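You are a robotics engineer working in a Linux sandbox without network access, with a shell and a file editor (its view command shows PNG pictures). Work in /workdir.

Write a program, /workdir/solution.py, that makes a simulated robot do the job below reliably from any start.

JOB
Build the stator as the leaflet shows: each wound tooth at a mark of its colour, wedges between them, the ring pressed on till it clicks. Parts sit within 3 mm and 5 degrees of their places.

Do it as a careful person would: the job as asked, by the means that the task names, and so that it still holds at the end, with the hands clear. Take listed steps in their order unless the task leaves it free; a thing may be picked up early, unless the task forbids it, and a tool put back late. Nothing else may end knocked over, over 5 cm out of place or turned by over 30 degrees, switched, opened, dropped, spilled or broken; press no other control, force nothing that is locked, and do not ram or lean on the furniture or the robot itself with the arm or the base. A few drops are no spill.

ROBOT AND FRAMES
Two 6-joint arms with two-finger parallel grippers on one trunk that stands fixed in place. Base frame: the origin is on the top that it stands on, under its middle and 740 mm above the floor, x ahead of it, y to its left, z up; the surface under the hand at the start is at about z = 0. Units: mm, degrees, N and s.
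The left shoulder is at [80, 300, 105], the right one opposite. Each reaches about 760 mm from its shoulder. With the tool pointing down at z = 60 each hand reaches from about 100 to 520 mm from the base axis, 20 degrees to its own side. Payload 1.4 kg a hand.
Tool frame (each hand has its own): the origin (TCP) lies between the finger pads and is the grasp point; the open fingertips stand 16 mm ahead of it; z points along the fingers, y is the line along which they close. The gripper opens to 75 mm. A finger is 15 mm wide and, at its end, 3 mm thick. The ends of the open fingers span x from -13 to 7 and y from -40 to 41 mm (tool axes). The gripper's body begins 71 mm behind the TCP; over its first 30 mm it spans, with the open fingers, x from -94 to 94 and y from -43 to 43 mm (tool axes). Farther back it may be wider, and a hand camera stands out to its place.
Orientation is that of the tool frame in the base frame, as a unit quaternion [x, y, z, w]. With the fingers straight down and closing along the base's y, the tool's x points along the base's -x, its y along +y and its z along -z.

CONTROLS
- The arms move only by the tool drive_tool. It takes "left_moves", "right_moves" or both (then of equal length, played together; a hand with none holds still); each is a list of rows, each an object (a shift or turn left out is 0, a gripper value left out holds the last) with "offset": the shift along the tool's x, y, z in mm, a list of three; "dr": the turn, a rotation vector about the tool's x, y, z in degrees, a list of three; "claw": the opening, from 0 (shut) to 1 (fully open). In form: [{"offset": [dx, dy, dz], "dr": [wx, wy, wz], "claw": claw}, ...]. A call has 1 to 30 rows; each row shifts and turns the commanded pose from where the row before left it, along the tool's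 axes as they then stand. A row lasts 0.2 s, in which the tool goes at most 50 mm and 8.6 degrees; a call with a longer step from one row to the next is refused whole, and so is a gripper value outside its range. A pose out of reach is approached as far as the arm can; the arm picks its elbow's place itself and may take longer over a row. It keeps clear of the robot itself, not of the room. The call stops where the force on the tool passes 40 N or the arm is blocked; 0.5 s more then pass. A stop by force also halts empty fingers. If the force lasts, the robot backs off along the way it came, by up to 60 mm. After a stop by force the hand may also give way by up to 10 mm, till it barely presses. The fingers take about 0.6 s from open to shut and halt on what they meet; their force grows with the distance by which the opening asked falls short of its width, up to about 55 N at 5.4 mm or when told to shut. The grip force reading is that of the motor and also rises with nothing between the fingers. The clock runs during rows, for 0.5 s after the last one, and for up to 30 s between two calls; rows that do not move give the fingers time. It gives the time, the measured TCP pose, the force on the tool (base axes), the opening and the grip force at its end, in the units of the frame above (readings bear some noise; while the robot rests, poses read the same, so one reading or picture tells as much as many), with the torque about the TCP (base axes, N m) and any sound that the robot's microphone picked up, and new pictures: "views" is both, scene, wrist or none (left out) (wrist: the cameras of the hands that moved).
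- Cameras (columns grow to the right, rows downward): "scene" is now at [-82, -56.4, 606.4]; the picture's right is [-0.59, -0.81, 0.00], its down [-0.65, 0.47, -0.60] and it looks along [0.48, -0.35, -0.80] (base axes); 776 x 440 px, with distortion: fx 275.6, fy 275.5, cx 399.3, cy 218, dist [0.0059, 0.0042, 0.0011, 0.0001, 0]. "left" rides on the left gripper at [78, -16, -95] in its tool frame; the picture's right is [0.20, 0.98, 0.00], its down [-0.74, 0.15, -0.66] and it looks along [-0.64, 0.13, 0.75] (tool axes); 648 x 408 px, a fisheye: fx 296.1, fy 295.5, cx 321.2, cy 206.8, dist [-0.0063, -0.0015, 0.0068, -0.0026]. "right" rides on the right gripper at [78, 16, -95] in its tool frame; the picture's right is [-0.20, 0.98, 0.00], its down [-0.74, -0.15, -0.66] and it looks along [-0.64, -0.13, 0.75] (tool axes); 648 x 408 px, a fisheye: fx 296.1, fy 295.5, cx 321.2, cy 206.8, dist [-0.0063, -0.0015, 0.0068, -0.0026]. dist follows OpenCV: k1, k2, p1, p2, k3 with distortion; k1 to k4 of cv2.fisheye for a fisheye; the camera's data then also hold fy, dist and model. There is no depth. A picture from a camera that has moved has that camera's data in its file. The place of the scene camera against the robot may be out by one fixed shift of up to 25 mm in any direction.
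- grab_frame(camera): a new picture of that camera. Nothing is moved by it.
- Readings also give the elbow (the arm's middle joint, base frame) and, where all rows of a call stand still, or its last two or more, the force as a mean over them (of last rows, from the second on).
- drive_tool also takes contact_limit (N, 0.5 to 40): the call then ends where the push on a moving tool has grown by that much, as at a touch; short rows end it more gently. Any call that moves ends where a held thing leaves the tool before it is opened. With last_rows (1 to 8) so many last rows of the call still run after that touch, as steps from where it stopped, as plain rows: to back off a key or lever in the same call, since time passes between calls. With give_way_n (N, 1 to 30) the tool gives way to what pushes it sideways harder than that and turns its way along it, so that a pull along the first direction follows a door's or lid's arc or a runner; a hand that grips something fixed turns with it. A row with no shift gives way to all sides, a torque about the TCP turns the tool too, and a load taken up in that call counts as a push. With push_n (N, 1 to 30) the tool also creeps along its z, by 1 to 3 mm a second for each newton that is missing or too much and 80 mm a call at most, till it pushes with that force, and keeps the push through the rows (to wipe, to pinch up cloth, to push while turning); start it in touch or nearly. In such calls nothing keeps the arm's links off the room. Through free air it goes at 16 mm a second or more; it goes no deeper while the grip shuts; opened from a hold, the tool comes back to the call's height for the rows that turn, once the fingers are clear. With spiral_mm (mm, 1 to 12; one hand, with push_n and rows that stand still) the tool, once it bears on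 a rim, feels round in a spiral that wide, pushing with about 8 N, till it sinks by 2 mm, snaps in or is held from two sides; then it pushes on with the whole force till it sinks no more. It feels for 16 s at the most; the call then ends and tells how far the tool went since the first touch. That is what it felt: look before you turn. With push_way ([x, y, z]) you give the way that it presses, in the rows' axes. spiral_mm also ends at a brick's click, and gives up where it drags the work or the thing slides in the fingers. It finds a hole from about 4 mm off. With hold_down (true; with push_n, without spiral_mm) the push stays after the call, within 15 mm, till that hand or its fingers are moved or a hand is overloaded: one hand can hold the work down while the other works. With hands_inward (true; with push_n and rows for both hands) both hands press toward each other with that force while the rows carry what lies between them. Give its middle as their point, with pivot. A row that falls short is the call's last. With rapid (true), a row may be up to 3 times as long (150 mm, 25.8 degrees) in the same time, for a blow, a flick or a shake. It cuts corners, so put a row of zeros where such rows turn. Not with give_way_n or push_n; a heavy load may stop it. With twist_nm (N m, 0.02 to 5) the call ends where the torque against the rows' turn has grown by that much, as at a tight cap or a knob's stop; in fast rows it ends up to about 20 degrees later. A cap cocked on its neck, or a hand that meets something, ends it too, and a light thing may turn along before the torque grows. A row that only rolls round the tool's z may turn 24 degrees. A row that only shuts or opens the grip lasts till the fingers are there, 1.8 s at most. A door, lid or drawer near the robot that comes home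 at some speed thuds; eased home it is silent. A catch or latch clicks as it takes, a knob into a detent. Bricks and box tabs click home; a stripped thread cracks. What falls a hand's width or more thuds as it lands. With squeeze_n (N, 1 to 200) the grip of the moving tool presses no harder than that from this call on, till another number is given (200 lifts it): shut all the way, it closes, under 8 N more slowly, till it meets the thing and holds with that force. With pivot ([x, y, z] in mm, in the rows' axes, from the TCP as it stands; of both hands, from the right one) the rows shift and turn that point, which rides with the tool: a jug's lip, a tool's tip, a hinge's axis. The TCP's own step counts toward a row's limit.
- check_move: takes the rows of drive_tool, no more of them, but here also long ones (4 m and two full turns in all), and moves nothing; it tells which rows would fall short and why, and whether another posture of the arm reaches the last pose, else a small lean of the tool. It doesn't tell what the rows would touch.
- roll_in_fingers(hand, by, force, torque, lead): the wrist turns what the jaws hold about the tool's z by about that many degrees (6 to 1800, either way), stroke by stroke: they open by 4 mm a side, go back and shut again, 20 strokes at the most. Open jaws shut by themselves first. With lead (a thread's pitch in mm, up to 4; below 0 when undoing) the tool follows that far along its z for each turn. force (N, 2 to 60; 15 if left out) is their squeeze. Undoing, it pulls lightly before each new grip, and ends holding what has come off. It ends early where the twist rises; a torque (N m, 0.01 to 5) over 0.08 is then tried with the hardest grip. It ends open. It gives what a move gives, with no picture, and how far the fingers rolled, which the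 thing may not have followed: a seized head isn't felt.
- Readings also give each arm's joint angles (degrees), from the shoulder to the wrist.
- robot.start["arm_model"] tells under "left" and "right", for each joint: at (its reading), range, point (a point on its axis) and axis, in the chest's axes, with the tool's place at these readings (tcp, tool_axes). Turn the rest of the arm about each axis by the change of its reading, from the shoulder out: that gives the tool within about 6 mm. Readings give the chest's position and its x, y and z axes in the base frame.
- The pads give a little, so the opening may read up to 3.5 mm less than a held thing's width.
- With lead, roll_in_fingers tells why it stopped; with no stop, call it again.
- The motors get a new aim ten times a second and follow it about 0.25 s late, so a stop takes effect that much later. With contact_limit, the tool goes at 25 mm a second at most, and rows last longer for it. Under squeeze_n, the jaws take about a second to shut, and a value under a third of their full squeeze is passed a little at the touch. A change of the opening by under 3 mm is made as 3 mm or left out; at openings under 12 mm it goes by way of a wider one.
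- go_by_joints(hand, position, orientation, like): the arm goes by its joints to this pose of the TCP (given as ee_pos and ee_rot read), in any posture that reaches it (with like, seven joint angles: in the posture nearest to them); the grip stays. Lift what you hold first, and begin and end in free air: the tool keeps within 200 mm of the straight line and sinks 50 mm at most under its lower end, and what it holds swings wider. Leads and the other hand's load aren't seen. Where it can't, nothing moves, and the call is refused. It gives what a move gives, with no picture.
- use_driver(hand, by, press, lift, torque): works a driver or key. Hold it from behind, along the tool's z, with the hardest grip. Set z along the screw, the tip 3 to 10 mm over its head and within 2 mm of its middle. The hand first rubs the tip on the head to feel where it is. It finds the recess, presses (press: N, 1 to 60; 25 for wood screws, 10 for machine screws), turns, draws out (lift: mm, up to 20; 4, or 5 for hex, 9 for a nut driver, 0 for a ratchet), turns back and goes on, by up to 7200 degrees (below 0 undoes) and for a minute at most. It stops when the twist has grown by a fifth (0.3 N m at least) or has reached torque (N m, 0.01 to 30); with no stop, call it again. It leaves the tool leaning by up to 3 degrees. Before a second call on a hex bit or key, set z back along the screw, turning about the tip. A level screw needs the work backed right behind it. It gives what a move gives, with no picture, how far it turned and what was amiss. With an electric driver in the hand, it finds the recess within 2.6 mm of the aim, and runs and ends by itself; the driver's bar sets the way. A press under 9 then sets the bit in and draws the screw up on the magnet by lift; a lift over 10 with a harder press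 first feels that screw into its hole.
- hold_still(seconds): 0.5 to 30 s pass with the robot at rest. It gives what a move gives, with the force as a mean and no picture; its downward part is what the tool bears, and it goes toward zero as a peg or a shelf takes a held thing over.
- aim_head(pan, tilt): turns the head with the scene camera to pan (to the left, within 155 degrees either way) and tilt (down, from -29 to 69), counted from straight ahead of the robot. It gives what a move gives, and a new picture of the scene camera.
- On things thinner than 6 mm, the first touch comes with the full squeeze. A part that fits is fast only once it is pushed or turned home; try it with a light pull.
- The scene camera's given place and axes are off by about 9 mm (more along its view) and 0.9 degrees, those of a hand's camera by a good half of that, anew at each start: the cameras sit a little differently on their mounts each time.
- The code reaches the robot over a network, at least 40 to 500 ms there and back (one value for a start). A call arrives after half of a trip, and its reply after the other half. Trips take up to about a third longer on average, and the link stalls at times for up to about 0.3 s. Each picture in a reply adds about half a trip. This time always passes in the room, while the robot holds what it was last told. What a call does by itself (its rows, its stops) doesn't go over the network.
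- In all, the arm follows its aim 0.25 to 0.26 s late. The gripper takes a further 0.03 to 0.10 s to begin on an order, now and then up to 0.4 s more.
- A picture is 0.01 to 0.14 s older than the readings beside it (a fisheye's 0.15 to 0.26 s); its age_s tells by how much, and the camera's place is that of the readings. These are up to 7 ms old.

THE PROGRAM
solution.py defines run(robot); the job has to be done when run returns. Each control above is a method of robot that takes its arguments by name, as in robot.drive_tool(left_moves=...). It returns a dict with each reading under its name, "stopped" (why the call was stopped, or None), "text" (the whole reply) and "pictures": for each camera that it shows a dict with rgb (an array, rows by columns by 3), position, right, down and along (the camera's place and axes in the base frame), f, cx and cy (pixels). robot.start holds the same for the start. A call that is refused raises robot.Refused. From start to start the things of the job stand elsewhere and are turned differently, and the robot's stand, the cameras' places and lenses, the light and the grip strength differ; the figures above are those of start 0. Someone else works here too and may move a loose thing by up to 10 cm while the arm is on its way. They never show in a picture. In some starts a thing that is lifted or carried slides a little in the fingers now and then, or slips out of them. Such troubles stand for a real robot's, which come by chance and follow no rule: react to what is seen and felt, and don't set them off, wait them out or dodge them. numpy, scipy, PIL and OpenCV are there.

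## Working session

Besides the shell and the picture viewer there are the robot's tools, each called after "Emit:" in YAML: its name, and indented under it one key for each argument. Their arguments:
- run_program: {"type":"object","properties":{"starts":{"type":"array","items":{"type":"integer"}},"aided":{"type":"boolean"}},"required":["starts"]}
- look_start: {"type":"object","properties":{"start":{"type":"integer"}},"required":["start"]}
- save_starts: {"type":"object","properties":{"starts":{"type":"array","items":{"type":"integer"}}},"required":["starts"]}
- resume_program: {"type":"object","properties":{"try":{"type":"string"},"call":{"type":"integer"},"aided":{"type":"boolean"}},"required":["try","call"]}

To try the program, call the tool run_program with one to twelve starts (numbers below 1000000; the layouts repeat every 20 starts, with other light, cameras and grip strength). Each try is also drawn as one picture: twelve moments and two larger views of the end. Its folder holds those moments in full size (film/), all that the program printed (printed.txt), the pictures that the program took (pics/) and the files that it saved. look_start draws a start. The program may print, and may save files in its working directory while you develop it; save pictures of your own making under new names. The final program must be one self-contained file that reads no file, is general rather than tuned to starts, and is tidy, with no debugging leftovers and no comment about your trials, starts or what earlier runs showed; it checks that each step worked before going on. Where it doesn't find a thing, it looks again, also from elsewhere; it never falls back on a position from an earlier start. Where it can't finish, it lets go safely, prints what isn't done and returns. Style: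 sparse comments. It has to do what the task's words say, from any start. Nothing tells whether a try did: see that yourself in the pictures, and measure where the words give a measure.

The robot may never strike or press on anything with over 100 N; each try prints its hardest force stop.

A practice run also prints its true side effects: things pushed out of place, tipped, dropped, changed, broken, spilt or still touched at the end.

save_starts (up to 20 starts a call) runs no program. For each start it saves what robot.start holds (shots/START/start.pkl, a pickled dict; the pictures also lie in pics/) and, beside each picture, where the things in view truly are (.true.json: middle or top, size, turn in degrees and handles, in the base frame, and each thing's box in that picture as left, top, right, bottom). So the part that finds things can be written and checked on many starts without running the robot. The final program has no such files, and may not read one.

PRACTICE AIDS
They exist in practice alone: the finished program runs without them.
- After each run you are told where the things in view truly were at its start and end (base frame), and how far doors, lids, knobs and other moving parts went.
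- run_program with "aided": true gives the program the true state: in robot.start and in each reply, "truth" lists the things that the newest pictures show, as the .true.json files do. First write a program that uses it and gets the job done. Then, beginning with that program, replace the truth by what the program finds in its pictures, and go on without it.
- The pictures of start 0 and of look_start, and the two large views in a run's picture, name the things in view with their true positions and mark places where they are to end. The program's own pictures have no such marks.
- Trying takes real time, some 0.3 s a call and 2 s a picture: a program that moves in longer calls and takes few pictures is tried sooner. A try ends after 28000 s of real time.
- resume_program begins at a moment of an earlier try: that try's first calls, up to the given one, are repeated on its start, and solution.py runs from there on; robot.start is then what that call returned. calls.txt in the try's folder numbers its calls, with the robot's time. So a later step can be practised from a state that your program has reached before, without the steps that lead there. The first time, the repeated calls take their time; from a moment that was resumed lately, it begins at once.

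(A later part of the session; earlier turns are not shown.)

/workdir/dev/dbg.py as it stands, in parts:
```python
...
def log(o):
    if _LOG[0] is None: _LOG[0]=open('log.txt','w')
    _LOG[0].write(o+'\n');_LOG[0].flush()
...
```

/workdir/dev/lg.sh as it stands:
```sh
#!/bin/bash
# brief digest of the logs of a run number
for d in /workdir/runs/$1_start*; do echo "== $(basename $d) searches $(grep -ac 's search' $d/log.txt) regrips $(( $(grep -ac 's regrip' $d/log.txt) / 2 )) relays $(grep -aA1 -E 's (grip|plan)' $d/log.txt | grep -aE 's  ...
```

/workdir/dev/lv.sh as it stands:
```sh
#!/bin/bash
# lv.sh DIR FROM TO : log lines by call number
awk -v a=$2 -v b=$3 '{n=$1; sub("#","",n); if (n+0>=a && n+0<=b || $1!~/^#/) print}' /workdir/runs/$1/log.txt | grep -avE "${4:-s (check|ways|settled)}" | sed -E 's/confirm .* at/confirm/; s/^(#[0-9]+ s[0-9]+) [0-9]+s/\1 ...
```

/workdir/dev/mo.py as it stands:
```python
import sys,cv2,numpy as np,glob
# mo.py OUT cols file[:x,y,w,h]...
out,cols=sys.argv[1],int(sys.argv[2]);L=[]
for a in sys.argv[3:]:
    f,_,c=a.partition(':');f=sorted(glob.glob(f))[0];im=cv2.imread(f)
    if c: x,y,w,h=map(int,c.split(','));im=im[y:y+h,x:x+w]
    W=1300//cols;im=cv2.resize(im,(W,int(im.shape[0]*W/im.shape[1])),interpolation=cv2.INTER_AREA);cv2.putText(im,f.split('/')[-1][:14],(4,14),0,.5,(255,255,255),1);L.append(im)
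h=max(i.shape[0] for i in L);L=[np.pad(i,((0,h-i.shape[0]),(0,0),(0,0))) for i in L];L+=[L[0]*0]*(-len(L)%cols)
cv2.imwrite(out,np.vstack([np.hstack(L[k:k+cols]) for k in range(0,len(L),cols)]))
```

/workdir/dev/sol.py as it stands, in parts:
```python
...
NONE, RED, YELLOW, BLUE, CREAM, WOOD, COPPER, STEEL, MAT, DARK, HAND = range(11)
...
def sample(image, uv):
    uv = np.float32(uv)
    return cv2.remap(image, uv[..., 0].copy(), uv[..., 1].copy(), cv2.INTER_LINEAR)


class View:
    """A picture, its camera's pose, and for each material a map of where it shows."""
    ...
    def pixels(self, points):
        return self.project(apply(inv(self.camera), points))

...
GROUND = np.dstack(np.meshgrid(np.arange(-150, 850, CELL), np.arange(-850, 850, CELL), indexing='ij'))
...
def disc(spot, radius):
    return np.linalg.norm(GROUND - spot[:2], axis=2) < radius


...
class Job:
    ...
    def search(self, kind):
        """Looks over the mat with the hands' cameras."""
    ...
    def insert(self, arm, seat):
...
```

Emit:
run_program:
  starts: [281,286,288,292,295,297]
  aided: true

```text
start 281: the program ran to its end; ended at 2039 s after 1336 calls; force stops 3, the hardest at 160 N; side effects: none; picture: runs/057_start281/film.png
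truly, at the start (base frame, mm): red wound tooth middle [414.0, 222.0, 34.0], turned 6.0 degrees; yellow wound tooth middle [170.0, 260.0, 34.0], turned -17.0 degrees; blue wound tooth middle [426.0, 302.0, 34.0], turned -77.0 degrees; red wound tooth middle [250.0, 330.0, 34.0], turned -7.0 degrees; yellow wound tooth middle [214.0, 399.0, 34.0], turned 91.0 degrees; blue wound tooth middle [304.0, 424.0, 34.0], turned 15.0 degrees; red wound tooth middle [225.0, 148.0, 34.0], turned -35.0 degrees; yellow wound tooth middle [331.0, 306.0, 34.0], turned 4.0 degrees; blue wound tooth middle [309.0, 246.0, 34.0], turned -16.0 degrees; cream spacer wedge middle [210.0, -119.0, 45.0], turned -84.0 degrees; cream spacer wedge middle [215.0, -171.0, 45.0], turned -84.0 degrees; cream spacer wedge middle [220.0, -223.0, 45.0], turned -84.0 degrees; cream spacer wedge middle [250.0, -115.0, 45.0], turned -84.0 degrees; cream spacer wedge middle [255.0, -167.0, 45.0], turned -84.0 degrees; cream spacer wedge middle [260.0, -219.0, 45.0], turned -84.0 degrees; cream spacer wedge middle [289.0, -111.0, 45.0], turned -84.0 degrees
truly, at the end (base frame, mm): red wound tooth middle [297.0, 40.0, 42.0], turned -180.0 degrees; yellow wound tooth middle [410.0, 20.0, 42.0], turned -19.0 degrees; blue wound tooth middle [344.0, -18.0, 42.0], turned -100.0 degrees; red wound tooth middle [384.0, 91.0, 42.0], turned 61.0 degrees; yellow wound tooth middle [344.0, 98.0, 42.0], turned 96.0 degrees; blue wound tooth middle [310.0, 78.0, 42.0], turned 138.0 degrees; red wound tooth middle [385.0, -10.0, 42.0], turned -63.0 degrees; yellow wound tooth middle [310.0, 3.0, 42.0], turned -139.0 degrees; blue wound tooth middle [410.0, 59.0, 42.0], turned 23.0 degrees; cream spacer wedge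 middle [324.0, 91.0, 47.0], turned 118.0 degrees; cream spacer wedge middle [400.0, 76.0, 47.0], turned 43.0 degrees; cream spacer wedge middle [301.0, 60.0, 47.0], turned 160.0 degrees; cream spacer wedge middle [207.0, -100.0, 32.0], turned -101.0 degrees; cream spacer wedge middle [326.0, -10.0, 47.0], turned -120.0 degrees; cream spacer wedge middle [366.0, -17.0, 47.0], turned -81.0 degrees; cream spacer wedge middle [300.0, 20.0, 47.0], turned -159.0 degrees
Not done: 2 x wedge to set, 1 x ring to set, the ring to press home; no way to bring a wedge to its place.

start 286: the program ran to its end; ended at 1426 s after 948 calls; force stops 0; side effects: none; picture: runs/057_start286/film.png
truly, at the start (base frame, mm): red wound tooth middle [460.0, 77.0, 34.0], turned 168.0 degrees; yellow wound tooth middle [248.0, 325.0, 34.0], turned -16.0 degrees; blue wound tooth middle [432.0, 192.0, 34.0], turned -5.0 degrees; red wound tooth middle [232.0, 241.0, 34.0], turned -46.0 degrees; yellow wound tooth middle [349.0, 305.0, 34.0], turned 17.0 degrees; blue wound tooth middle [437.0, 267.0, 34.0], turned -26.0 degrees; red wound tooth middle [251.0, 84.0, 34.0], turned -28.0 degrees; yellow wound tooth middle [306.0, 240.0, 34.0], turned -153.0 degrees; blue wound tooth middle [393.0, 98.0, 34.0], turned -35.0 degrees; cream spacer wedge middle [151.0, -180.0, 45.0], turned -78.0 degrees; cream spacer wedge middle [162.0, -231.0, 45.0], turned -78.0 degrees; cream spacer wedge middle [173.0, -282.0, 45.0], turned -78.0 degrees; cream spacer wedge middle [191.0, -172.0, 45.0], turned -78.0 degrees; cream spacer wedge middle [201.0, -223.0, 45.0], turned -78.0 degrees; cream spacer wedge middle [212.0, -274.0, 45.0], turned -78.0 degrees; cream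 spacer wedge middle [230.0, -164.0, 45.0], turned -78.0 degrees
truly, at the end (base frame, mm): red wound tooth middle [384.0, -111.0, 42.0], turned -58.0 degrees; yellow wound tooth middle [345.0, -2.0, 42.0], turned 100.0 degrees; blue wound tooth middle [410.0, -39.0, 42.0], turned 20.0 degrees; red wound tooth middle [296.0, -61.0, 42.0], turned 177.0 degrees; yellow wound tooth middle [311.0, -98.0, 42.0], turned -142.0 degrees; blue wound tooth middle [345.0, -118.0, 42.0], turned -100.0 degrees; red wound tooth middle [384.0, -9.0, 42.0], turned 59.0 degrees; yellow wound tooth middle [410.0, -79.0, 42.0], turned -22.0 degrees; blue wound tooth middle [310.0, -23.0, 42.0], turned 139.0 degrees; cream spacer wedge middle [398.0, -23.0, 47.0], turned 40.0 degrees; cream spacer wedge middle [302.0, -42.0, 47.0], turned 158.0 degrees; cream spacer wedge middle [399.0, -97.0, 47.0], turned -40.0 degrees; cream spacer wedge middle [300.0, -81.0, 47.0], turned -161.0 degrees; cream spacer wedge middle [365.0, -2.0, 47.0], turned 80.0 degrees; cream spacer wedge middle [326.0, -111.0, 47.0], turned -120.0 degrees; cream spacer wedge middle [365.0, -118.0, 47.0], turned -80.0 degrees

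start 288: the program ran to its end; ended at 958 s after 706 calls; force stops 0; side effects: none; picture: runs/057_start288/film.png
truly, at the start (base frame, mm): red wound tooth middle [305.0, 256.0, 34.0], turned -23.0 degrees; blue wound tooth middle [419.0, 291.0, 34.0], turned 5.0 degrees; red wound tooth middle [266.0, 443.0, 34.0], turned 23.0 degrees; yellow wound tooth middle [348.0, 475.0, 34.0], turned -10.0 degrees; blue wound tooth middle [412.0, 407.0, 34.0], turned 24.0 degrees; red wound tooth middle [177.0, 216.0, 34.0], turned 38.0 degrees; yellow wound tooth middle [268.0, 368.0, 34.0], turned 8.0 degrees; blue wound tooth middle [329.0, 347.0, 34.0], turned -11.0 degrees; cream spacer wedge middle [103.0, 36.0, 45.0], turned -83.0 degrees; cream spacer wedge middle [109.0, -16.0, 45.0], turned -83.0 degrees; cream spacer wedge middle [115.0, -68.0, 45.0], turned -83.0 degrees; cream spacer wedge middle [142.0, 40.0, 45.0], turned -83.0 degrees; cream spacer wedge middle [148.0, -11.0, 45.0], turned -83.0 degrees; cream spacer wedge middle [154.0, -63.0, 45.0], turned -83.0 degrees; cream spacer wedge middle [182.0, 45.0, 45.0], turned -83.0 degrees; cream spacer wedge middle [188.0, -7.0, 45.0], turned -83.0 degrees
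truly, at the end (base frame, mm): red wound tooth middle [296.0, 140.0, 42.0], turned -179.0 degrees; yellow wound tooth middle [345.0, 197.0, 42.0], turned 100.0 degrees; blue wound tooth middle [310.0, 177.0, 42.0], turned 140.0 degrees; red wound tooth middle [384.0, 89.0, 42.0], turned -58.0 degrees; yellow wound tooth middle [309.0, 102.0, 42.0], turned -140.0 degrees; blue wound tooth middle [410.0, 159.0, 42.0], turned 23.0 degrees; red wound tooth middle [384.0, 190.0, 42.0], turned 61.0 degrees; yellow wound tooth middle [411.0, 121.0, 42.0], turned -23.0 degrees; blue wound tooth middle [346.0, 82.0, 42.0], turned -102.0 degrees; cream spacer wedge middle [365.0, 196.0, 47.0], turned 80.0 degrees; cream spacer wedge middle [326.0, 191.0, 47.0], turned 120.0 degrees; cream spacer wedge middle [300.0, 120.0, 47.0], turned -160.0 degrees; cream spacer wedge middle [145.0, 141.0, 4.0], turned -29.0 degrees; cream spacer wedge middle [149.0, -9.0, 45.0], turned -83.0 degrees; cream spacer wedge middle [327.0, 92.0, 47.0], turned -121.0 degrees; cream spacer wedge middle [300.0, 160.0, 47.0], turned 160.0 degrees
Not done: 3 x wedge to set, 1 x ring to set, the ring to press home; no way to bring a wedge to its place.

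start 292: the program ran to its end; ended at 1053 s after 794 calls; force stops 1, the hardest at 40 N; side effects: none; picture: runs/057_start292/film.png
truly, at the start (base frame, mm): red wound tooth middle [405.0, 362.0, 34.0], turned 13.0 degrees; yellow wound tooth middle [131.0, 481.0, 34.0], turned 6.0 degrees; blue wound tooth middle [393.0, 495.0, 34.0], turned 7.0 degrees; red wound tooth middle [197.0, 477.0, 34.0], turned 13.0 degrees; yellow wound tooth middle [206.0, 569.0, 34.0], turned -13.0 degrees; blue wound tooth middle [392.0, 568.0, 34.0], turned 2.0 degrees; red wound tooth middle [212.0, 406.0, 34.0], turned 31.0 degrees; yellow wound tooth middle [320.0, 532.0, 34.0], turned -20.0 degrees; blue wound tooth middle [280.0, 442.0, 34.0], turned -35.0 degrees; cream spacer wedge middle [88.0, 87.0, 45.0], turned -72.0 degrees; cream spacer wedge middle [104.0, 38.0, 45.0], turned -72.0 degrees; cream spacer wedge middle [120.0, -12.0, 45.0], turned -72.0 degrees; cream spacer wedge middle [126.0, 99.0, 45.0], turned -72.0 degrees; cream spacer wedge middle [142.0, 50.0, 45.0], turned -72.0 degrees; cream spacer wedge middle [158.0, 0.0, 45.0], turned -72.0 degrees; cream spacer wedge middle [164.0, 112.0, 45.0], turned -72.0 degrees
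truly, at the end (base frame, mm): red wound tooth middle [384.0, 190.0, 42.0], turned -60.0 degrees; yellow wound tooth middle [310.0, 202.0, 42.0], turned -140.0 degrees; blue wound tooth middle [310.0, 277.0, 42.0], turned 140.0 degrees; red wound tooth middle [297.0, 240.0, 42.0], turned 180.0 degrees; yellow wound tooth middle [410.0, 220.0, 42.0], turned -20.0 degrees; blue wound tooth middle [410.0, 260.0, 42.0], turned 20.0 degrees; red wound tooth middle [384.0, 290.0, 42.0], turned 61.0 degrees; yellow wound tooth middle [344.0, 297.0, 42.0], turned 99.0 degrees; blue wound tooth middle [345.0, 182.0, 42.0], turned -99.0 degrees; cream spacer wedge middle [326.0, 290.0, 47.0], turned 120.0 degrees; cream spacer wedge middle [399.0, 276.0, 47.0], turned 40.0 degrees; cream spacer wedge middle [327.0, 192.0, 47.0], turned -120.0 degrees; cream spacer wedge middle [300.0, 220.0, 47.0], turned -159.0 degrees; cream spacer wedge middle [399.0, 203.0, 47.0], turned -40.0 degrees; cream spacer wedge middle [365.0, 298.0, 47.0], turned 79.0 degrees; cream spacer wedge middle [302.0, 259.0, 47.0], turned 160.0 degrees

start 295: the program ran to its end; ended at 1295 s after 765 calls; force stops 0; side effects: none; picture: runs/057_start295/film.png
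truly, at the start (base frame, mm): red wound tooth middle [415.0, 327.0, 34.0], turned 1.0 degrees; yellow wound tooth middle [335.0, 545.0, 34.0], turned -161.0 degrees; blue wound tooth middle [407.0, 383.0, 34.0], turned -7.0 degrees; red wound tooth middle [274.0, 420.0, 34.0], turned 17.0 degrees; yellow wound tooth middle [350.0, 482.0, 34.0], turned -11.0 degrees; blue wound tooth middle [414.0, 464.0, 34.0], turned 3.0 degrees; red wound tooth middle [266.0, 350.0, 34.0], turned 44.0 degrees; yellow wound tooth middle [336.0, 410.0, 34.0], turned 3.0 degrees; blue wound tooth middle [253.0, 220.0, 34.0], turned -20.0 degrees; cream spacer wedge middle [192.0, -61.0, 45.0], turned -109.0 degrees; cream spacer wedge middle [175.0, -110.0, 45.0], turned -109.0 degrees; cream spacer wedge middle [158.0, -160.0, 45.0], turned -109.0 degrees; cream spacer wedge middle [230.0, -74.0, 45.0], turned -109.0 degrees; cream spacer wedge middle [213.0, -123.0, 45.0], turned -109.0 degrees; cream spacer wedge middle [196.0, -173.0, 45.0], turned -109.0 degrees; cream spacer wedge middle [268.0, -87.0, 45.0], turned -109.0 degrees
truly, at the end (base frame, mm): red wound tooth middle [384.0, 89.0, 42.0], turned -60.0 degrees; yellow wound tooth middle [346.0, 198.0, 42.0], turned 104.0 degrees; blue wound tooth middle [410.0, 160.0, 42.0], turned 20.0 degrees; red wound tooth middle [296.0, 140.0, 42.0], turned 180.0 degrees; yellow wound tooth middle [310.0, 103.0, 42.0], turned -139.0 degrees; blue wound tooth middle [344.0, 82.0, 42.0], turned -100.0 degrees; red wound tooth middle [384.0, 191.0, 42.0], turned 60.0 degrees; yellow wound tooth middle [410.0, 120.0, 42.0], turned -21.0 degrees; blue wound tooth middle [310.0, 178.0, 42.0], turned 140.0 degrees; cream spacer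 wedge middle [301.0, 159.0, 47.0], turned 160.0 degrees; cream spacer wedge middle [400.0, 177.0, 47.0], turned 40.0 degrees; cream spacer wedge middle [178.0, -104.0, 32.0], turned -42.0 degrees; cream spacer wedge middle [221.0, 37.0, 4.0], turned 51.0 degrees; cream spacer wedge middle [300.0, 120.0, 47.0], turned -160.0 degrees; cream spacer wedge middle [196.0, -171.0, 45.0], turned -106.0 degrees; cream spacer wedge middle [365.0, 85.0, 47.0], turned -79.0 degrees
Not done: 4 x wedge to set, 1 x ring to set, the ring to press home; the wedge is not where it was.

start 297: the program ran to its end; ended at 1359 s after 1135 calls; force stops 2, the hardest at 41 N; side effects: none; picture: runs/057_start297/film.png
truly, at the start (base frame, mm): red wound tooth middle [431.0, 224.0, 34.0], turned 3.0 degrees; blue wound tooth middle [431.0, 299.0, 34.0], turned 80.0 degrees; red wound tooth middle [193.0, 282.0, 34.0], turned -33.0 degrees; yellow wound tooth middle [260.0, 360.0, 34.0], turned -3.0 degrees; blue wound tooth middle [429.0, 408.0, 34.0], turned 7.0 degrees; red wound tooth middle [214.0, 152.0, 34.0], turned -75.0 degrees; yellow wound tooth middle [267.0, 285.0, 34.0], turned -24.0 degrees; blue wound tooth middle [342.0, 192.0, 34.0], turned -27.0 degrees; cream spacer wedge middle [94.0, -71.0, 45.0], turned -64.0 degrees; cream spacer wedge middle [117.0, -118.0, 45.0], turned -64.0 degrees; cream spacer wedge middle [140.0, -164.0, 45.0], turned -64.0 degrees; cream spacer wedge middle [129.0, -53.0, 45.0], turned -64.0 degrees; cream spacer wedge middle [153.0, -100.0, 45.0], turned -64.0 degrees; cream spacer wedge middle [176.0, -146.0, 45.0], turned -64.0 degrees; cream spacer wedge middle [165.0, -35.0, 45.0], turned -64.0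 degrees; cream spacer wedge middle [188.0, -82.0, 45.0], turned -64.0 degrees
truly, at the end (base frame, mm): red wound tooth middle [384.0, -11.0, 42.0], turned -59.0 degrees; yellow wound tooth middle [410.0, 20.0, 42.0], turned -20.0 degrees; blue wound tooth middle [410.0, 61.0, 42.0], turned 17.0 degrees; red wound tooth middle [384.0, 91.0, 42.0], turned 58.0 degrees; yellow wound tooth middle [311.0, 3.0, 42.0], turned -140.0 degrees; blue wound tooth middle [310.0, 77.0, 42.0], turned 139.0 degrees; red wound tooth middle [297.0, 40.0, 42.0], turned 179.0 degrees; yellow wound tooth middle [344.0, 98.0, 42.0], turned 96.0 degrees; blue wound tooth middle [344.0, -18.0, 42.0], turned -99.0 degrees; cream spacer wedge middle [325.0, 90.0, 47.0], turned 119.0 degrees; cream spacer wedge middle [364.0, 96.0, 47.0], turned 79.0 degrees; cream spacer wedge middle [302.0, 21.0, 47.0], turned -161.0 degrees; cream spacer wedge middle [415.0, 40.0, 47.0], turned 4.0 degrees; cream spacer wedge middle [301.0, 59.0, 47.0], turned 159.0 degrees; cream spacer wedge middle [399.0, 78.0, 47.0], turned 38.0 degrees; cream spacer wedge middle [364.0, -17.0, 47.0], turned -79.0 degrees
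```

```bash
cd /workdir && bash dev/lg.sh 057 130 26 | grep -av "tool went"
```

```text
== 057_start281 searches 80 regrips 12 relays 2 
   #27 right hand out of reach, approached as far as the arm can: row 7 (row 7: joint 4 at its end (1 is at the shoulder); short b
   #308 heard: thud
#309 s45 trouble dropped @[292.7 -194.2 178.1]
   #365 right hand out of reach, approached as far as the arm can: row 1 (row 1: joint 4 at its end (1 is at the shoulder); short 
#414 s60 trouble dropped @[274.8 -103.2 175.4]
   #505 right hand out of reach, approached as far as the arm can: row 3 (row 3: joint 4 at its end (1 is at the shoulder); short 
   #528 right hand out of reach, approached as far as the arm can: row 1 (row 1: joint 4 at its end (1 is at the shoulder); short 
#568 s79 trouble the wedge is not where it was @[239.8 -122.3 106.5]
#583 s83 trouble the wedge was not gripped @[203.2 -231.8 72.9]
#595 s88 trouble the wedge is not where it was @[286.5 -203.3 104.9]
   #640 stopped in row 1 (right hand): the force on the tool passed its limit at 62 N (the readings are from after the stop); the 
   #651 right hand out of reach, approached as far as the arm can: row 1 (row 1: joint 4 at its end (1 is at the shoulder); short 
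   #664 right hand out of reach, approached as far as the arm can: row 1 (row 1: joint 4 at its end (1 is at the shoulder); short 
   #675 right hand out of reach, approached as far as the arm can: row 2 (row 2: joint 4 at its end (1 is at the shoulder); short 
   #688 right hand out of reach, approached as far as the arm can: row 1 (row 1: joint 4 at its end (1 is at the shoulder); short 
   #693 stopped in row 2 (right hand): the force on the tool passed its limit at 46 N (the readings are from after the stop); the 
   #713 right hand out of reach, approached as far as the arm can: row 1 (row 1: joint 4 at its end (1 is at the shoulder); short 
   #741 right hand out of reach, approached as far as the arm can: row 1 (row 1: joint 4 at its end (1 is at the shoulder); short 
   #745 stopped in row 1 (right hand): the force on the tool passed its limit at 160 N (the readings are from after the stop); the
   #752 right hand out of reach, approached as far as the arm can: row 1 (row 1: joint 4 at its end (1 is at the shoulder); short 
   #764 right hand out of reach, approached as far as the arm can: row 1 (row 1: joint 4 at its end (1 is at the shoulder); short 
   #778 right hand out of reach, approached as far as the arm can: row 1 (row 1: joint 4 at its end (1 is at the shoulder); short 
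   #794 right hand out of reach, approached as far as the arm can: row 1 (row 1: joint 4 at its end (1 is at the shoulder); short 
#805 s104 trouble a wedge does not stay in its place @[362.6 88.6 108.3]
   #806 right hand out of reach, approached as far as the arm can: row 1 (row 1: joint 4 at its end (1 is at the shoulder); short 
#816 s108 trouble the wedge is not where it was @[240.8 -132.8 108.6]
== 057_start286 searches 0 regrips 12 relays 2 press 8
#33 s3 trouble the red tooth is not where it was @[242.3 84.8 104.2]
#325 s50 trouble dropped @[240.4 -213.9 167.4]
   #400 heard: thud
#401 s62 trouble dropped @[206.2 -119.8 175.5]
#545 s76 trouble dropped @[281.8 -146.9 169.0]
#584 s86 trouble the wedge lies wrongly in the fingers @[360.4 -5.5 165.5]
#638 s95 trouble the wedge was not gripped @[340.1 -210.8 19.7]
   #714 heard: thud
   #904 right hand out of reach, approached as far as the arm can: row 1 (row 1: the arm can't take that pose from this posture; s
#948 s155 end filled [3, 3, 3, 9, 1] clicked True t 1426  tooth min [-0.7 -0.9 0.0 -3.5 0.0] max [0.2 0.5 0.0 1.5 0.0] wedge min [
== 057_start288 searches 0 regrips 5 relays 0 
#296 s47 trouble dropped @[151.0 44.6 176.6]
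#355 s59 trouble the wedge is not where it was @[164.2 4.3 105.9]
#403 s69 trouble the wedge is not where it was @[198.1 234.8 103.9]
#419 s72 trouble dropped @[187.9 -30.6 175.9]
#425 s75 trouble no way to bring a wedge to its place @[111.8 59.7 109.7]
   #567 heard: thud
#568 s96 trouble dropped @[218.4 -22.7 177.3]
#574 s99 trouble no way to bring a wedge to its place @[176.4 28.3 110.2]
#585 s103 trouble no way to bring a wedge to its place @[140.4 40.9 99.9]
#596 s107 trouble no way to bring a wedge to its place @[165.8 -3.4 107.3]
#607 s111 trouble no way to bring a wedge to its place @[139.3 41.1 103.5]
#617 s115 trouble no way to bring a wedge to its place @[165.4 -42.2 104.1]
#627 s118 trouble no way to bring a wedge to its place @[231.8 30.2 103.7]
#634 s121 trouble the wedge is out of reach @[151.1 16.7 119.2]
#640 s124 trouble no way to bring a wedge to its place @[123.8 61.7 103.7]
#650 s128 trouble no way to bring a wedge to its place @[179.7 32.7 108.7]
#659 s132 trouble no way to bring a wedge to its place @[179.4 30.6 109.7]
#665 s135 trouble the wedge is out of reach @[118.4 68.6 121.0]
#671 s138 trouble no way to bring a wedge to its place @[253.2 -64.9 108.8]
#687 s144 trouble no way to bring a wedge to its place @[153.1 64.1 108.8]
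#693 s147 trouble the wedge is out of reach @[111.0 10.8 110.0]
#703 s150 trouble no way to bring a wedge to its place @[229.1 27.0 101.4]
#704 s150 end filled [3, 3, 3, 6, 0] clicked False t 952  tooth min [-0.7 -0.8 0.0 -3.1 0.0] max [0.6 1.5 0.0 2.9 0.0] wedge min [
== 057_start292 searches 0 regrips 4 relays 4 press 8
#319 s51 trouble dropped @[159.2 117.6 176.0]
   #394 heard: thud
#395 s62 trouble dropped @[185.6 32.2 175.4]
   #455 heard: thud
#456 s73 trouble dropped @[251.3 124.1 165.8]
   #603 right hand out of reach, approached as far as the arm can: row 1 (row 1: the arm can't take that pose from this posture; s
#604 s96 trouble the wedge was not gripped @[164.3 -98.9 28.8]
#623 s101 trouble a finger has landed on something @[181.9 -98.2 32.9]
   #633 stopped in row 4 (right hand): the force on the tool passed its limit at 40 N (the readings are from after the stop); the 
#794 s139 end filled [3, 3, 3, 9, 1] clicked True t 1053  tooth min [-1.1 -0.4 0.0 -1.2 0.0] max [-0.1 0.6 0.0 0.8 0.0] wedge min 
== 057_start295 searches 15 regrips 0 relays 0 
#130 s24 trouble the yellow tooth is not where it was @[331.9 502.0 104.1]
#270 s50 trouble dropped @[236.7 -37.5 176.6]
#340 s63 trouble dropped @[225.6 -44.6 177.9]
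#380 s73 trouble the wedge is not where it was @[292.7 -38.1 103.9]
#411 s81 trouble the wedge is not where it was @[198.2 -152.8 106.9]
#426 s84 trouble dropped @[248.7 -137.4 179.7]
#462 s94 trouble the wedge cannot be made out @[228.7 -52.4 106.0]
#472 s98 trouble the wedge is not where it was @[163.9 -154.8 102.2]
#482 s102 trouble the wedge is not where it was @[192.1 -175.9 107.8]
#490 s106 trouble the wedge is not where it was @[224.0 -165.4 116.5]
#599 s126 trouble the wedge does not go in @[301.0 183.0 167.4]
   #605 heard: thud
#632 s135 trouble the wedge cannot be made out @[304.8 -37.3 103.1]
#650 s142 trouble the wedge is not where it was @[195.8 -181.6 107.3]
#676 s152 trouble the wedge cannot be made out @[200.2 -45.9 108.0]
#698 s156 trouble the wedge is not where it was @[120.7 -147.4 107.3]
#721 s162 trouble the wedge is not where it was @[164.6 -153.4 102.5]
#735 s168 trouble the wedge is not where it was @[383.5 -265.1 106.5]
#752 s175 trouble the wedge is not where it was @[216.1 -66.6 104.1]
#762 s179 trouble the wedge is not where it was @[161.9 -157.4 106.1]
#763 s179 end filled [3, 3, 3, 5, 0] clicked False t 1286  tooth min [-0.6 -1.0 0.0 -0.7 0.0] max [0.3 0.5 0.0 4.3 0.0] wedge min 
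== 057_start297 searches 0 regrips 14 relays 1 press 4
#348 s52 trouble dropped @[109.7 -54.9 175.7]
#420 s66 trouble dropped @[203.5 -107.6 176.3]
   #496 heard: thud
#497 s78 trouble dropped @[237.3 -30.2 178.3]
#625 s102 trouble the wedge does not go in @[387.9 45.2 154.4]
   #771 stopped in row 5 (left hand): the force on the tool passed its limit at 40 N (the readings are from after the stop); the c
   #775 stopped in row 5 (left hand): the force on the tool passed its limit at 41 N (the readings are from after the stop); the c
#776 s127 trouble a finger has landed on something @[171.1 37.8 45.1]
#816 s136 trouble the wedge lies wrongly in the fingers @[407.3 15.7 163.3]
#970 s171 pushed 6.17 [-3.7 -2.2 -0.2] [3.6 2.6 0.8]
#971 s171 pushed 6.17 [-0.2 1.3 8.0] [-0.5 -2.3 7.7]
#972 s171 pushed 6.17 [-3.4 -1.4 2.4] [3.3 2.3 1.4]
#1135 s206 end filled [3, 3, 3, 9, 1] clicked True t 1359  tooth min [-1.3 -0.8 0.0 -4.2 0.0] max [0.3 0.6 0.0 0.8 0.0] wedge min 
```

```bash
cd /workdir && bash dev/lv.sh 057_start281 596 655 "check" 330 | cut -c1-330 | sed -E 's/right hand out of reach, approached as far as the arm can/OOR/; s/\(the readings are from after the stop\)//' | head -48; echo ...; bash dev/lv.sh 057_start281 738 748 "check" 330 | sed -E 's/right hand out of reach, approached as far as the arm can/OOR/; s/\(the readings are from after the stop\)//'; sed -n '738,747p' runs/057_start281/calls.txt | cut -c1-200
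```

```text
DROP 2 share 0.12 at [292.7 -194.2 178.1]
DROP 5 share 0.00 at [274.8 -103.2 175.4]
#598 s89 survey rin[574.8 -165.3] wed[243.6 -124.1] rack [251.9 -175.5]
#598 s89 plan wedge [291.5 -171.7] right w25 cost 3.1 roll -20 tilt 10 -> seat 20
#600 s90 rack 0.92 [241.2 -176.2 -85.4] both 0.75/213 0.60/168 votes 2.32
#600 s90 plan wedge [281.3 -172.5] right w25 cost 3.1 roll -22 tilt 11 -> seat 20
#601 s90 settled 0 [0.0 -1.3 -2.5] [3.7 1.5 1.7]
#602 s90 settled 0 [1.0 -0.4 0.2] [2.2 -0.4 0.8]
#603 s90 grip w 23.6 off [-0.8 -0.6 -0.4]
#607 s91 sight 0.95 dhold [0.2 -0.5 -0.6 -0.2 0.0 0.4] H 0.85 dH [1.8 2.2 1.3]
#610 s91 settled 2 [0.7 1.2 2.7] [-0.3 -0.2 -2.0]
#611 s92 sight 1.00 dhold [-0.1 -0.1 -0.2 -0.1 0.2 0.1] H 0.90 dH [2.0 1.0 2.5]
#612 s92 settled 1 [0.3 -0.6 3.2] [3.0 5.0 2.2]
#619 s92 settled 5 [0.9 1.0 1.3] [-0.1 1.2 -0.6]
#620 s92 down depth 10.7 of 51.8 nose [-1.2 1.4] rot [-0.5 -2.0 -0.3] F [3.2 4.4 1.5]
#621 s92 down depth 18.0 of 51.8 nose [2.9 0.0] rot [-0.4 -1.6 0.3] F [-3.6 -4.8 -2.5]
#622 s92 down depth 46.1 of 51.8 nose [-3.5 1.9] rot [0.5 0.8 -0.1] F [-3.2 -5.0 -3.0]
#623 s92 down depth 53.3 of 51.8 nose [-0.3 1.3] rot [0.5 0.4 0.2] F [1.6 5.4 0.4]
#626 s93 confirm [-2.7 -0.5 -0.0 0.0 -0.0 -0.9]
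#632 s93 settled 5 [-0.6 0.5 1.4] [-6.1 -7.0 -4.9]
#639 s93 settled 5 [-2.1 -2.4 -4.6] [3.2 3.3 3.1]
   #640 stopped in row 1 (right hand): the force on the tool passed its limit at 62 N ; the commanded pose is now the measured one
#640 s93 down depth 48.6 of 52.0 nose [0.5 2.4] rot [-3.1 -6.4 0.6] F [3.2 3.8 2.9]
#640 s93 regrip 0.00 48.57
#647 s93 settled 5 [2.4 3.1 1.5] [-5.7 -6.5 -3.4]
#647 s93 down depth 45.1 of 52.0 nose [6.3 -1.7] rot [-4.2 -7.2 0.2] F [-5.7 -6.5 -3.4]
#647 s93 regrip 0.00 45.12
#650 s94 confirm [7.5 -0.0 2.0 1.0 -18.0 2.3]
   #651 OOR: row 1 (row 1: joint 4 at its end (1 is at the shoulder); short by 22.0 mm and 2.0 degrees)
#652 s94 jump [50.3 48.3 34.7 81.4 0.9 -62.0] [0.1 -0.2 0.5 0.7 0.0 0.1]
#654 s95 confirm [5.4 -1.1 1.5 0.0 -16.0 2.1]
DROP 8 share 0.00 at [234.8 -109.3 176.0]
...
DROP 2 share 0.12 at [292.7 -194.2 178.1]
DROP 5 share 0.00 at [274.8 -103.2 175.4]
   #741 OOR: row 1 (row 1: joint 4 at its end (1 is at the shoulder); short by 9.0 mm and 0.0 degrees)
#742 s99 jump [49.2 52.3 34.6 80.7 1.9 -61.5] [0.0 -0.3 0.7 0.5 0.1 -0.0]
#744 s99 settled 5 [8.3 5.0 0.2] [-4.8 -5.2 -3.6]
   #745 stopped in row 1 (right hand): the force on the tool passed its limit at 160 N ; the commanded pose is now the measured one
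#745 s99 down depth 51.1 of 52.0 nose [4.5 -9.8] rot [-5.2 -9.9 16.3] F [-7.6 -8.9 2.1]
#745 s99 regrip 15.30 51.07
DROP 8 share 0.00 at [234.8 -109.3 176.0]
738 916.6 s drive_tool
739 917.6 s drive_tool
740 918.5 s drive_tool
741 919.4 s drive_tool
742 920.4 s go_by_joints
743 921.2 s drive_tool
744 922.2 s drive_tool
745 923.4 s drive_tool
746 924.8 s drive_tool
747 925.7 s drive_tool
```

```bash
cd /workdir && bash dev/lv.sh 057_start288 296 600 "settled|down|check|regrip|sight|confirm|grip| rack 0|DROP|jump|reach, app" 170 | sed -E 's/ rin\[[^]]*\]//; s/ TRUE.*//' | head -64
```

```text
#296 s47 trouble dropped @[151.0 44.6 176.6]
#298 s48 survey wed[121.0 59.4] wed[163.4 64.7] wed[172.3 5.7] rack [155.0 -2.2]
#299 s48 plan wedge [118.4 -57.7] left w25 cost 0.0 roll 77 tilt 2 -> seat 140
#302 s49 plan wedge [126.1 -66.2] left w25 cost 0.0 roll 77 tilt 1 -> seat 140
#305 s50 plan wedge [126.6 -65.8] left w25 cost 0.0 roll 78 tilt 1 -> seat 140
#343 s54 plan wedge [163.4 64.7] left w25 cost 0.0 roll 69 tilt 0 -> seat 60
#345 s55 inspect 0.06 [186.4 46.3 66.8] yaw 147 tilt 0 up [0.0 0.0] moved 29
#346 s55 plan wedge [121.0 59.4] left w25 cost 0.0 roll 52 tilt 0 -> seat 100
#348 s56 inspect 0.25 [163.3 50.5 66.9] yaw 31 tilt 1 up [-0.0 -0.0] moved 51
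#349 s56 plan wedge [163.3 50.5] left w25 cost 3.0 roll 5 tilt 11 -> seat 60
#351 s57 inspect 0.10 [189.4 57.2 68.2] yaw 177 tilt 3 up [0.0 0.0] moved 27
#352 s57 plan wedge [172.3 5.7] left w25 cost 7.7 roll 63 tilt 10 -> seat 60
#354 s58 inspect 0.02 [175.3 -8.1 66.7] yaw 105 tilt 0 up [0.0 0.0] moved 14
#355 s59 trouble the wedge is not where it was @[164.2 4.3 105.9]
#357 s60 survey wed[121.0 60.4] wed[164.8 66.3] wed[113.6 -66.5] rack [153.9 -1.0]
#365 s60 plan wedge [187.1 54.3] left w25 cost 16.3 roll 42 tilt 27 -> seat 100
#368 s61 plan wedge [189.0 50.5] left w25 cost 9.8 roll 47 tilt 20 -> seat 100
#391 s64 plan wedge [113.6 -66.5] left w25 cost 0.0 roll 11 tilt 0 -> seat 60
#393 s65 inspect -0.03 [153.8 -55.1 65.5] yaw -154 tilt 0 up [-0.0 -0.0] moved 49
#394 s65 plan wedge [121.0 60.4] left w8 cost 3.0 roll -27 tilt 0 -> seat 180
#396 s66 inspect 0.14 [120.5 13.7 66.4] yaw -90 tilt 0 up [-0.0 0.0] moved 54
#397 s66 plan wedge [164.8 66.3] left w25 cost 0.0 roll 83 tilt 0 -> seat 60
#399 s67 inspect -0.02 [140.0 98.0 65.1] yaw 177 tilt 8 up [0.1 -0.1] moved 40
#400 s67 plan wedge [154.1 148.5] left w25 cost 0.0 roll 53 tilt 40 -> seat 180
#402 s68 inspect -1.20
#403 s69 trouble the wedge is not where it was @[198.1 234.8 103.9]
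#406 s70 survey wed[121.0 60.5] wed[193.8 41.3]L wed[118.8 -65.4] wed[143.4 25.1] rack [155.3 -1.5]
#407 s70 plan wedge [160.1 -53.7] left w25 cost 0.0 roll -97 tilt 1 -> seat 60
#410 s71 plan wedge [162.9 -60.0] left w25 cost 0.0 roll -94 tilt 1 -> seat 60
#419 s72 trouble dropped @[187.9 -30.6 175.9]
#421 s73 survey wed[147.1 -79.2]L wed[120.7 60.7] wed[180.2 39.8]L wed[215.6 -28.7]L wed[134.5 -32.8]L rack False
#422 s73 plan wedge [120.7 60.7] left w25 cost 0.0 roll 51 tilt 0 -> seat 180
#424 s74 inspect -1.20
#425 s75 trouble no way to bring a wedge to its place @[111.8 59.7 109.7]
#427 s76 survey wed[120.6 60.6] wed[153.3 -72.9]L wed[181.3 40.0]L wed[199.3 -68.6]L wed[134.6 -34.1]L rack False
#428 s76 plan wedge [181.3 40.0] left w25 cost 9.7 roll -29 tilt 39 -> seat 60
#430 s77 inspect 0.49 [204.0 -65.7 39.2] yaw 97 tilt 1 up [-0.0 -0.0] moved 114
#431 s77 plan wedge [204.0 -65.7] left w8 cost 38.4 roll -18 tilt 30 -> seat 60
#433 s78 inspect 0.25 [184.5 -143.9 4.2] yaw -97 tilt 89 up [0.1 -1.0] moved 88
#435 s78 plan wedge [184.5 -143.9] left w25 cost 9.9 roll -96 tilt 35 -> seat 60
#437 s79 inspect 0.68 [179.1 -142.8 5.8] yaw 81 tilt 91 up [0.1 -1.0] moved 6
#439 s79 plan wedge [179.1 -142.8] left w25 cost 11.9 roll -99 tilt 35 -> seat 180
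#441 s80 closer 0.80 0.93 [-0.2 0.7 2.1 4.0]
#444 s80 table 3.35 [-0.7 2.4 8.1]
#479 s84 plan wedge [117.0 -17.7] left w25 cost 0.0 roll -89 tilt 0 -> seat 60
#482 s85 plan wedge [116.4 -12.7] left w25 cost 0.0 roll -90 tilt 0 -> seat 60
#514 s89 plan wedge [195.2 -3.5] left w25 cost 0.0 roll -104 tilt 1 -> seat -100
#517 s90 plan wedge [194.4 -2.5] left w25 cost 0.1 roll -104 tilt 1 -> seat -100
#556 s94 plan wedge [200.2 -54.1] left w25 cost 0.0 roll 65 tilt 1 -> seat -60
#559 s95 plan wedge [204.6 -53.0] left w25 cost 0.0 roll 67 tilt 1 -> seat -60
   #567 heard: thud
#568 s96 trouble dropped @[218.4 -22.7 177.3]
#570 s97 survey wed[180.0 31.2] wed[148.4 -45.7]L wed[120.0 61.7] wed[139.6 37.0]L wed[190.8 -46.3]L rack False
#571 s97 plan wedge [180.0 31.2] left w25 cost 0.0 roll -96 tilt 0 -> seat -140
#573 s98 inspect 0.13 [154.2 -8.8 42.5] yaw 142 tilt 0 up [-0.0 -0.0] moved 48
#574 s99 trouble no way to bring a wedge to its place @[176.4 28.3 110.2]
#576 s100 survey wed[180.1 31.1] wed[147.0 -45.9]L wed[139.8 36.9]L wed[190.7 -46.3]L rack False
#579 s100 plan wedge [139.8 36.9] right w25 cost 15.4 roll 23 tilt 40 -> table
#581 s101 inspect 0.42 [158.4 56.3 35.4] yaw -73 tilt 2 up [-0.0 0.0] moved 42
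#582 s101 plan wedge [158.4 56.3] right w25 cost 4.0 roll -55 tilt 21 -> seat -140
#584 s102 inspect -1.20
#585 s103 trouble no way to bring a wedge to its place @[140.4 40.9 99.9]
#588 s104 survey wed[180.1 30.9] wed[148.2 -45.7]L wed[139.6 36.9]L wed[190.7 -46.4]L rack False
#590 s104 plan wedge [180.1 30.9] left w25 cost 2.0 roll 73 tilt 10 -> seat -20
```

```bash
cd /workdir && export OMP_NUM_THREADS=1; R=runs/057_start288; python dev/mo.py a.png 3 $R/s048_*.jpg:650,300,500,340 $R/s059_*.jpg $R/s073_*.jpg:650,300,500,340 $R/s074_*.jpg $R/s097_*.jpg:650,300,500,340 $R/s098_*.jpg
```

```text
(no output)
```

View /workdir/a.png

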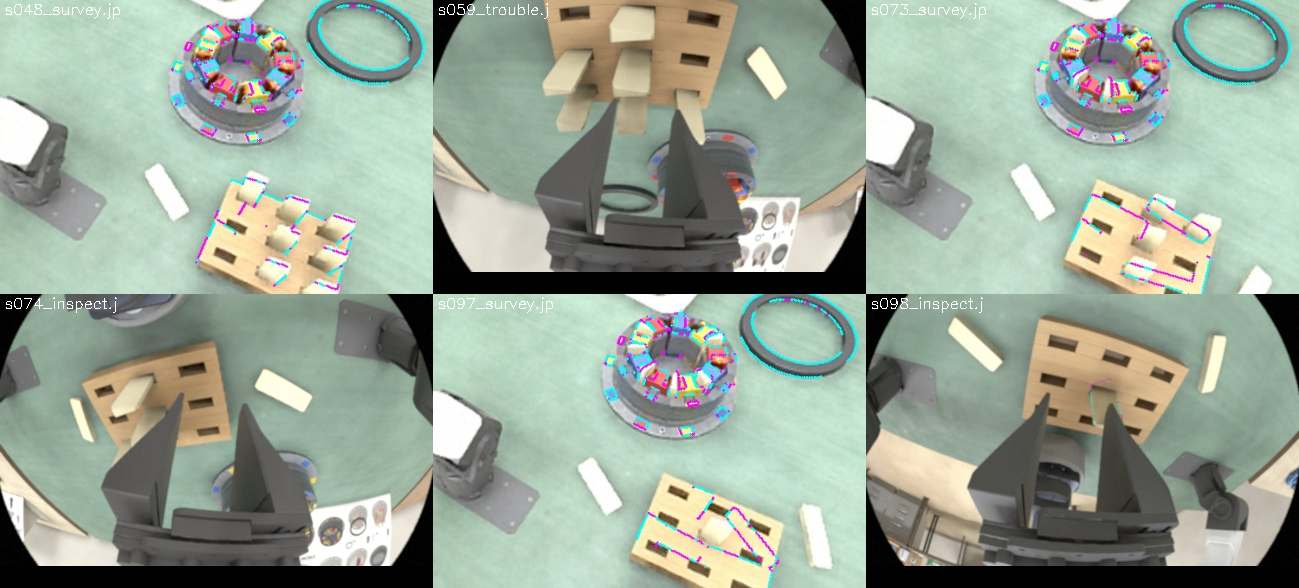

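```bash
cd /workdir && cat > dev/t_c.py <<'E'
import sys,pickle,glob,re
sys.path.insert(0,'/workdir/dev')
from sol import *
def load(f):
    d=pickle.load(open(f,'rb'));L=dict(d['lens']);L['rgb']=cv2.imdecode(L['rgb'],1);return d,View(L,d['camera'])
if __name__=='__main__':
  rows=[]
  for R in sorted(glob.glob('/workdir/runs/05[0467]_start*')):
    f=R+'/v001_survey.pkl'
    try: d,v=load(f)
    except Exception: continue
    m=re.search(r'survey .*rack \[(\S+) (\S+)\]',open(R+'/log.txt',errors='ignore').readline() if 0 else [l for l in open(R+'/log.txt',errors='ignore') if ' survey ' in l][0])
    mat=np.median(v.rgb[v.maps[MAT]>.5],0)
    if not m: print(R[-12:],'no rack',mat);continue
    c=np.array([float(m[1]),float(m[2])]);P=GROUND[disc(c,50)];px=sample(v.rgb,v.pixels(np.c_[P,np.full(len(P),27.7)])[None])[0]
    lg=np.log(px+6);a=lg[:,0]-lg[:,1];ok=px.max(1)>np.percentile(px.max(1),50)
    wood=np.median(px[ok&(a>np.percentile(a[ok],60))],0);top=np.median(px[px[:,2]>np.percentile(px[:,2],96)],0)
    uv=v.pixels(np.c_[P,np.full(len(P),27.7)])[None];rows.append((mat[1],R[-12:],mat,wood,top,sample(v.maps[WOOD],uv).mean(),sample(v.maps[CREAM],uv).mean()))
  rows.sort(key=lambda r:r[0])
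  for r in rows[:3]+rows[3:-10:4]+rows[-10:]: print(r[1],*[x.astype(int) for x in r[2:5]],'wood %.2f cream %.2f'%r[5:])
  d,v=load('/workdir/runs/057_start288/v097_survey.pkl');print('lying',sample(v.rgb,v.pixels(np.array([[[145,141,7.]]]))))
E
OMP_NUM_THREADS=1 python dev/t_c.py
```

```text
056_start269 [80 96 78] [118  90  58] [187 175 135] wood 0.58 cream 0.42
057_start297 [ 82 104  89] [139 114  79] [219 214 175] wood 0.63 cream 0.37
050_start173 [ 84 105  94] [133 107  77] [205 196 166] wood 0.61 cream 0.39
056_start262 [ 88 106  86] [129  99  65] [193 179 138] wood 0.65 cream 0.35
054_start220 [ 99 113  88] [143 105  65] [200 179 135] wood 0.41 cream 0.59
050_start176 [ 97 120 111] [152 121  90] [234 225 198] wood 0.57 cream 0.43
056_start261 [ 98 123 104] [152 126  84] [231 225 184] wood 0.45 cream 0.55
054_start229 [101 125 101] [154 123  79] [231 224 178] wood 0.57 cream 0.42
054_start237 [106 128 102] [163 128  81] [243 231 183] wood 0.58 cream 0.42
056_start272 [113 134 108] [164 126  82] [237 221 174] wood 0.61 cream 0.38
050_start171 [113 137 115] [193 154 106] [255 251 218] wood 0.50 cream 0.47
050_start165 [116 138 111] [183 145  94] [224 212 171] wood 0.29 cream 0.70
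056_start271 [117 140 120] [189 150 105] [253 241 208] wood 0.44 cream 0.54
054_start238 [117 141 118] [177 155 112] [244 237 197] wood 0.28 cream 0.71
054_start239 [113 141 119] [176 145  99] [254 251 209] wood 0.47 cream 0.52
054_start228 [121 144 124] [186 147 104] [248 239 212] wood 0.51 cream 0.47
056_start266 [117 148 125] [167 142  97] [249 247 204] wood 0.43 cream 0.57
054_start234 [121 149 130] [175 142  99] [247 240 209] wood 0.46 cream 0.53
057_start295 [125 151 125] [197 158 105] [249 246 217] wood 0.46 cream 0.50
056_start270 [141 174 150] [221 182 128] [255 255 242] wood 0.49 cream 0.46
057_start288 [162 198 172] [234 190 135] [255 255 242] wood 0.53 cream 0.41
lying [[[253.37695 253.2832  254.76465]]]
```

```bash
cd /workdir && grep -ah "s rack " runs/05[046]_start*/log.txt | awk '{print int($5*10)/10}' | sort -n | uniq -c | tr '\n' ' '; echo; bash dev/lv.sh 057_start281 1000 1340 "settled|down|check|regrip|sight|confirm| rack 0|DROP|jump|reach, app|search" 150 | sed -E 's/ rin\[[^]]*\]//; s/ TRUE.*//; s/ up \[[^]]*\]//' | tail -24; ls runs/057_start281 | grep "inspect.jpg" | tail -4;  ls runs/057_start295 | grep "inspect.jpg" | tail -8 | tr '\n' ' '
```

```text
      1 0.6      35 0.7      78 0.8     207 0.9      19 1 
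#1251 s261 plan wedge [292.4 -216.1] right w25 cost 0.0 roll -63 tilt 40 -> seat -100
#1253 s262 inspect 0.04 [264.6 -224.5 38.5] yaw -144 tilt 2 moved 45
#1254 s263 trouble no way to bring a wedge to its place @[301.2 -311.6 102.5]
#1257 s264 survey wed[283.8 -138.1]L wed[292.2 -216.4]L wed[245.3 -189.2]L rack False
#1260 s265 inspect -0.10 [218.7 -144.5 12.0] yaw 11 tilt 90 moved 53
#1261 s266 trouble the wedge is out of reach @[243.5 -126.8 115.0]
#1263 s267 survey wed[283.8 -136.0]L wed[288.5 -184.2]L rack False
#1266 s268 inspect 0.05 [244.3 -129.5 39.4] yaw -1 tilt 0 moved 54
#1267 s269 trouble the wedge is out of reach @[318.4 -135.4 113.4]
#1269 s270 survey wed[281.7 -136.8]L wed[290.3 -215.6]L wed[246.8 -184.7]L rack False
#1308 s286 plan wedge [246.8 -184.7] right w25 cost 7.7 roll -63 tilt 40 -> seat -100
#1310 s287 inspect 0.09 [254.0 -160.6 5.0] yaw 5 tilt 90 moved 25
#1311 s288 trouble no way to bring a wedge to its place @[266.5 -285.5 102.5]
#1314 s289 survey wed[283.9 -136.3]L wed[287.8 -188.2]L wed[245.6 -189.5]L rack False
#1317 s290 inspect -0.05 [256.2 -127.4 15.8] yaw 165 tilt 89 moved 70
#1321 s290 shove [283.6 -214.4 20.4] [223.0 -179.4 20.4] [-0.1 -0.3 23.6] [0.2 1.9 21.7]
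#1322 s290 shove [39.5 -11.6 25.8] [6.0 -4.0 15.4]
#1326 s291 survey wed[277.1 -130.0]L wed[281.2 -181.8]L wed[238.3 -183.7]L rack False
#1327 s291 plan wedge [277.1 -130.0] right w25 cost 25.5 roll -88 tilt 40 -> seat -100
#1329 s292 inspect 0.06 [249.3 -134.9 12.5] yaw -165 tilt 91 moved 29
#1330 s292 plan wedge [281.2 -181.8] right w25 cost 0.0 roll -68 tilt 41 -> table
#1332 s293 inspect 0.05 [253.6 -192.2 11.5] yaw -160 tilt 91 moved 31
#1333 s294 trouble no way to bring a wedge to its place @[294.7 -280.6 105.9]
#1334 s294 end filled [3, 3, 3, 7, 0] clicked False t 2032  tooth min [-0.9 -1.1 0.0 -4.0 0.0] max [0.3 1.1 0.0 3.0 0.0] wedge min [0.0 -57.9 -15.0 -2
s287_inspect.jpg
s290_inspect.jpg
s292_inspect.jpg
s293_inspect.jpg
s165_inspect.jpg s166_inspect.jpg s167_inspect.jpg s172_inspect.jpg s173_inspect.jpg s174_inspect.jpg s177_inspect.jpg s178_inspect.jpg 
```

```bash
cd /workdir && export OMP_NUM_THREADS=1; R=runs/057_start281; Q=runs/057_start295; python dev/mo.py a.png 3 $R/s290_*.jpg $R/s292_*.jpg $R/s291_*.jpg:600,300,600,380 $Q/s165_*.jpg $Q/s173_*.jpg $Q/s178_*.jpg; bash dev/lv.sh 057_start295 730 764 "settled|down|check|regrip|sight|confirm| rack 0|DROP|jump|reach, app|search" 150 | sed -E 's/ rin\[[^]]*\]//; s/ TRUE.*//; s/ up \[[^]]*\]//'
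```

```text
#730 s165 plan wedge [202.1 -186.0] right w25 cost 8.9 roll -77 tilt 41 -> seat 60
#732 s166 inspect 0.09 [201.8 -181.9 38.7] yaw -12 tilt 1 moved 28
#732 s166 plan wedge [315.6 -231.2] right w8 cost 6.0 roll -17 tilt 34 -> seat 20
#734 s167 inspect -1.20
#735 s168 trouble the wedge is not where it was @[383.5 -265.1 106.5]
#738 s169 survey wed[183.2 -158.8] rack [210.8 -116.6]
#742 s171 plan wedge [280.9 -86.8] left w25 cost 1.3 roll 47 tilt 0 -> seat 20
#745 s172 inspect -1.20
#746 s172 plan wedge [183.2 -158.8] left w25 cost 8.3 roll 64 tilt 11 -> seat 20
#748 s173 inspect 0.24 [171.9 -113.3 38.8] yaw 138 tilt 87 moved 54
#749 s173 plan wedge [171.9 -113.3] left w25 cost 4.5 roll 107 tilt 37 -> seat 20
#751 s174 inspect 0.16 [196.7 -117.5 66.4] yaw -69 tilt 5 moved 37
#752 s175 trouble the wedge is not where it was @[216.1 -66.6 104.1]
#755 s176 survey wed[205.5 -35.0]L wed[182.3 -158.9] rack [210.6 -116.7]
#756 s176 plan wedge [205.5 -35.0] right w8 cost 3.7 roll -42 tilt 40 -> seat 20
#758 s177 inspect -0.05 [222.5 -50.5 38.2] yaw -103 tilt 90 moved 23
#759 s177 plan wedge [182.3 -158.9] right w25 cost 11.4 roll -85 tilt 42 -> seat 60
#761 s178 inspect -0.06 [189.3 -140.5 41.7] yaw 74 tilt 89 moved 32
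#762 s179 trouble the wedge is not where it was @[161.9 -157.4 106.1]
#763 s179 end filled [3, 3, 3, 5, 0] clicked False t 1286  tooth min [-0.6 -1.0 0.0 -0.7 0.0] max [0.3 0.5 0.0 4.3 0.0] wedge min [-1.4 -29.6 -43.0 -1
```

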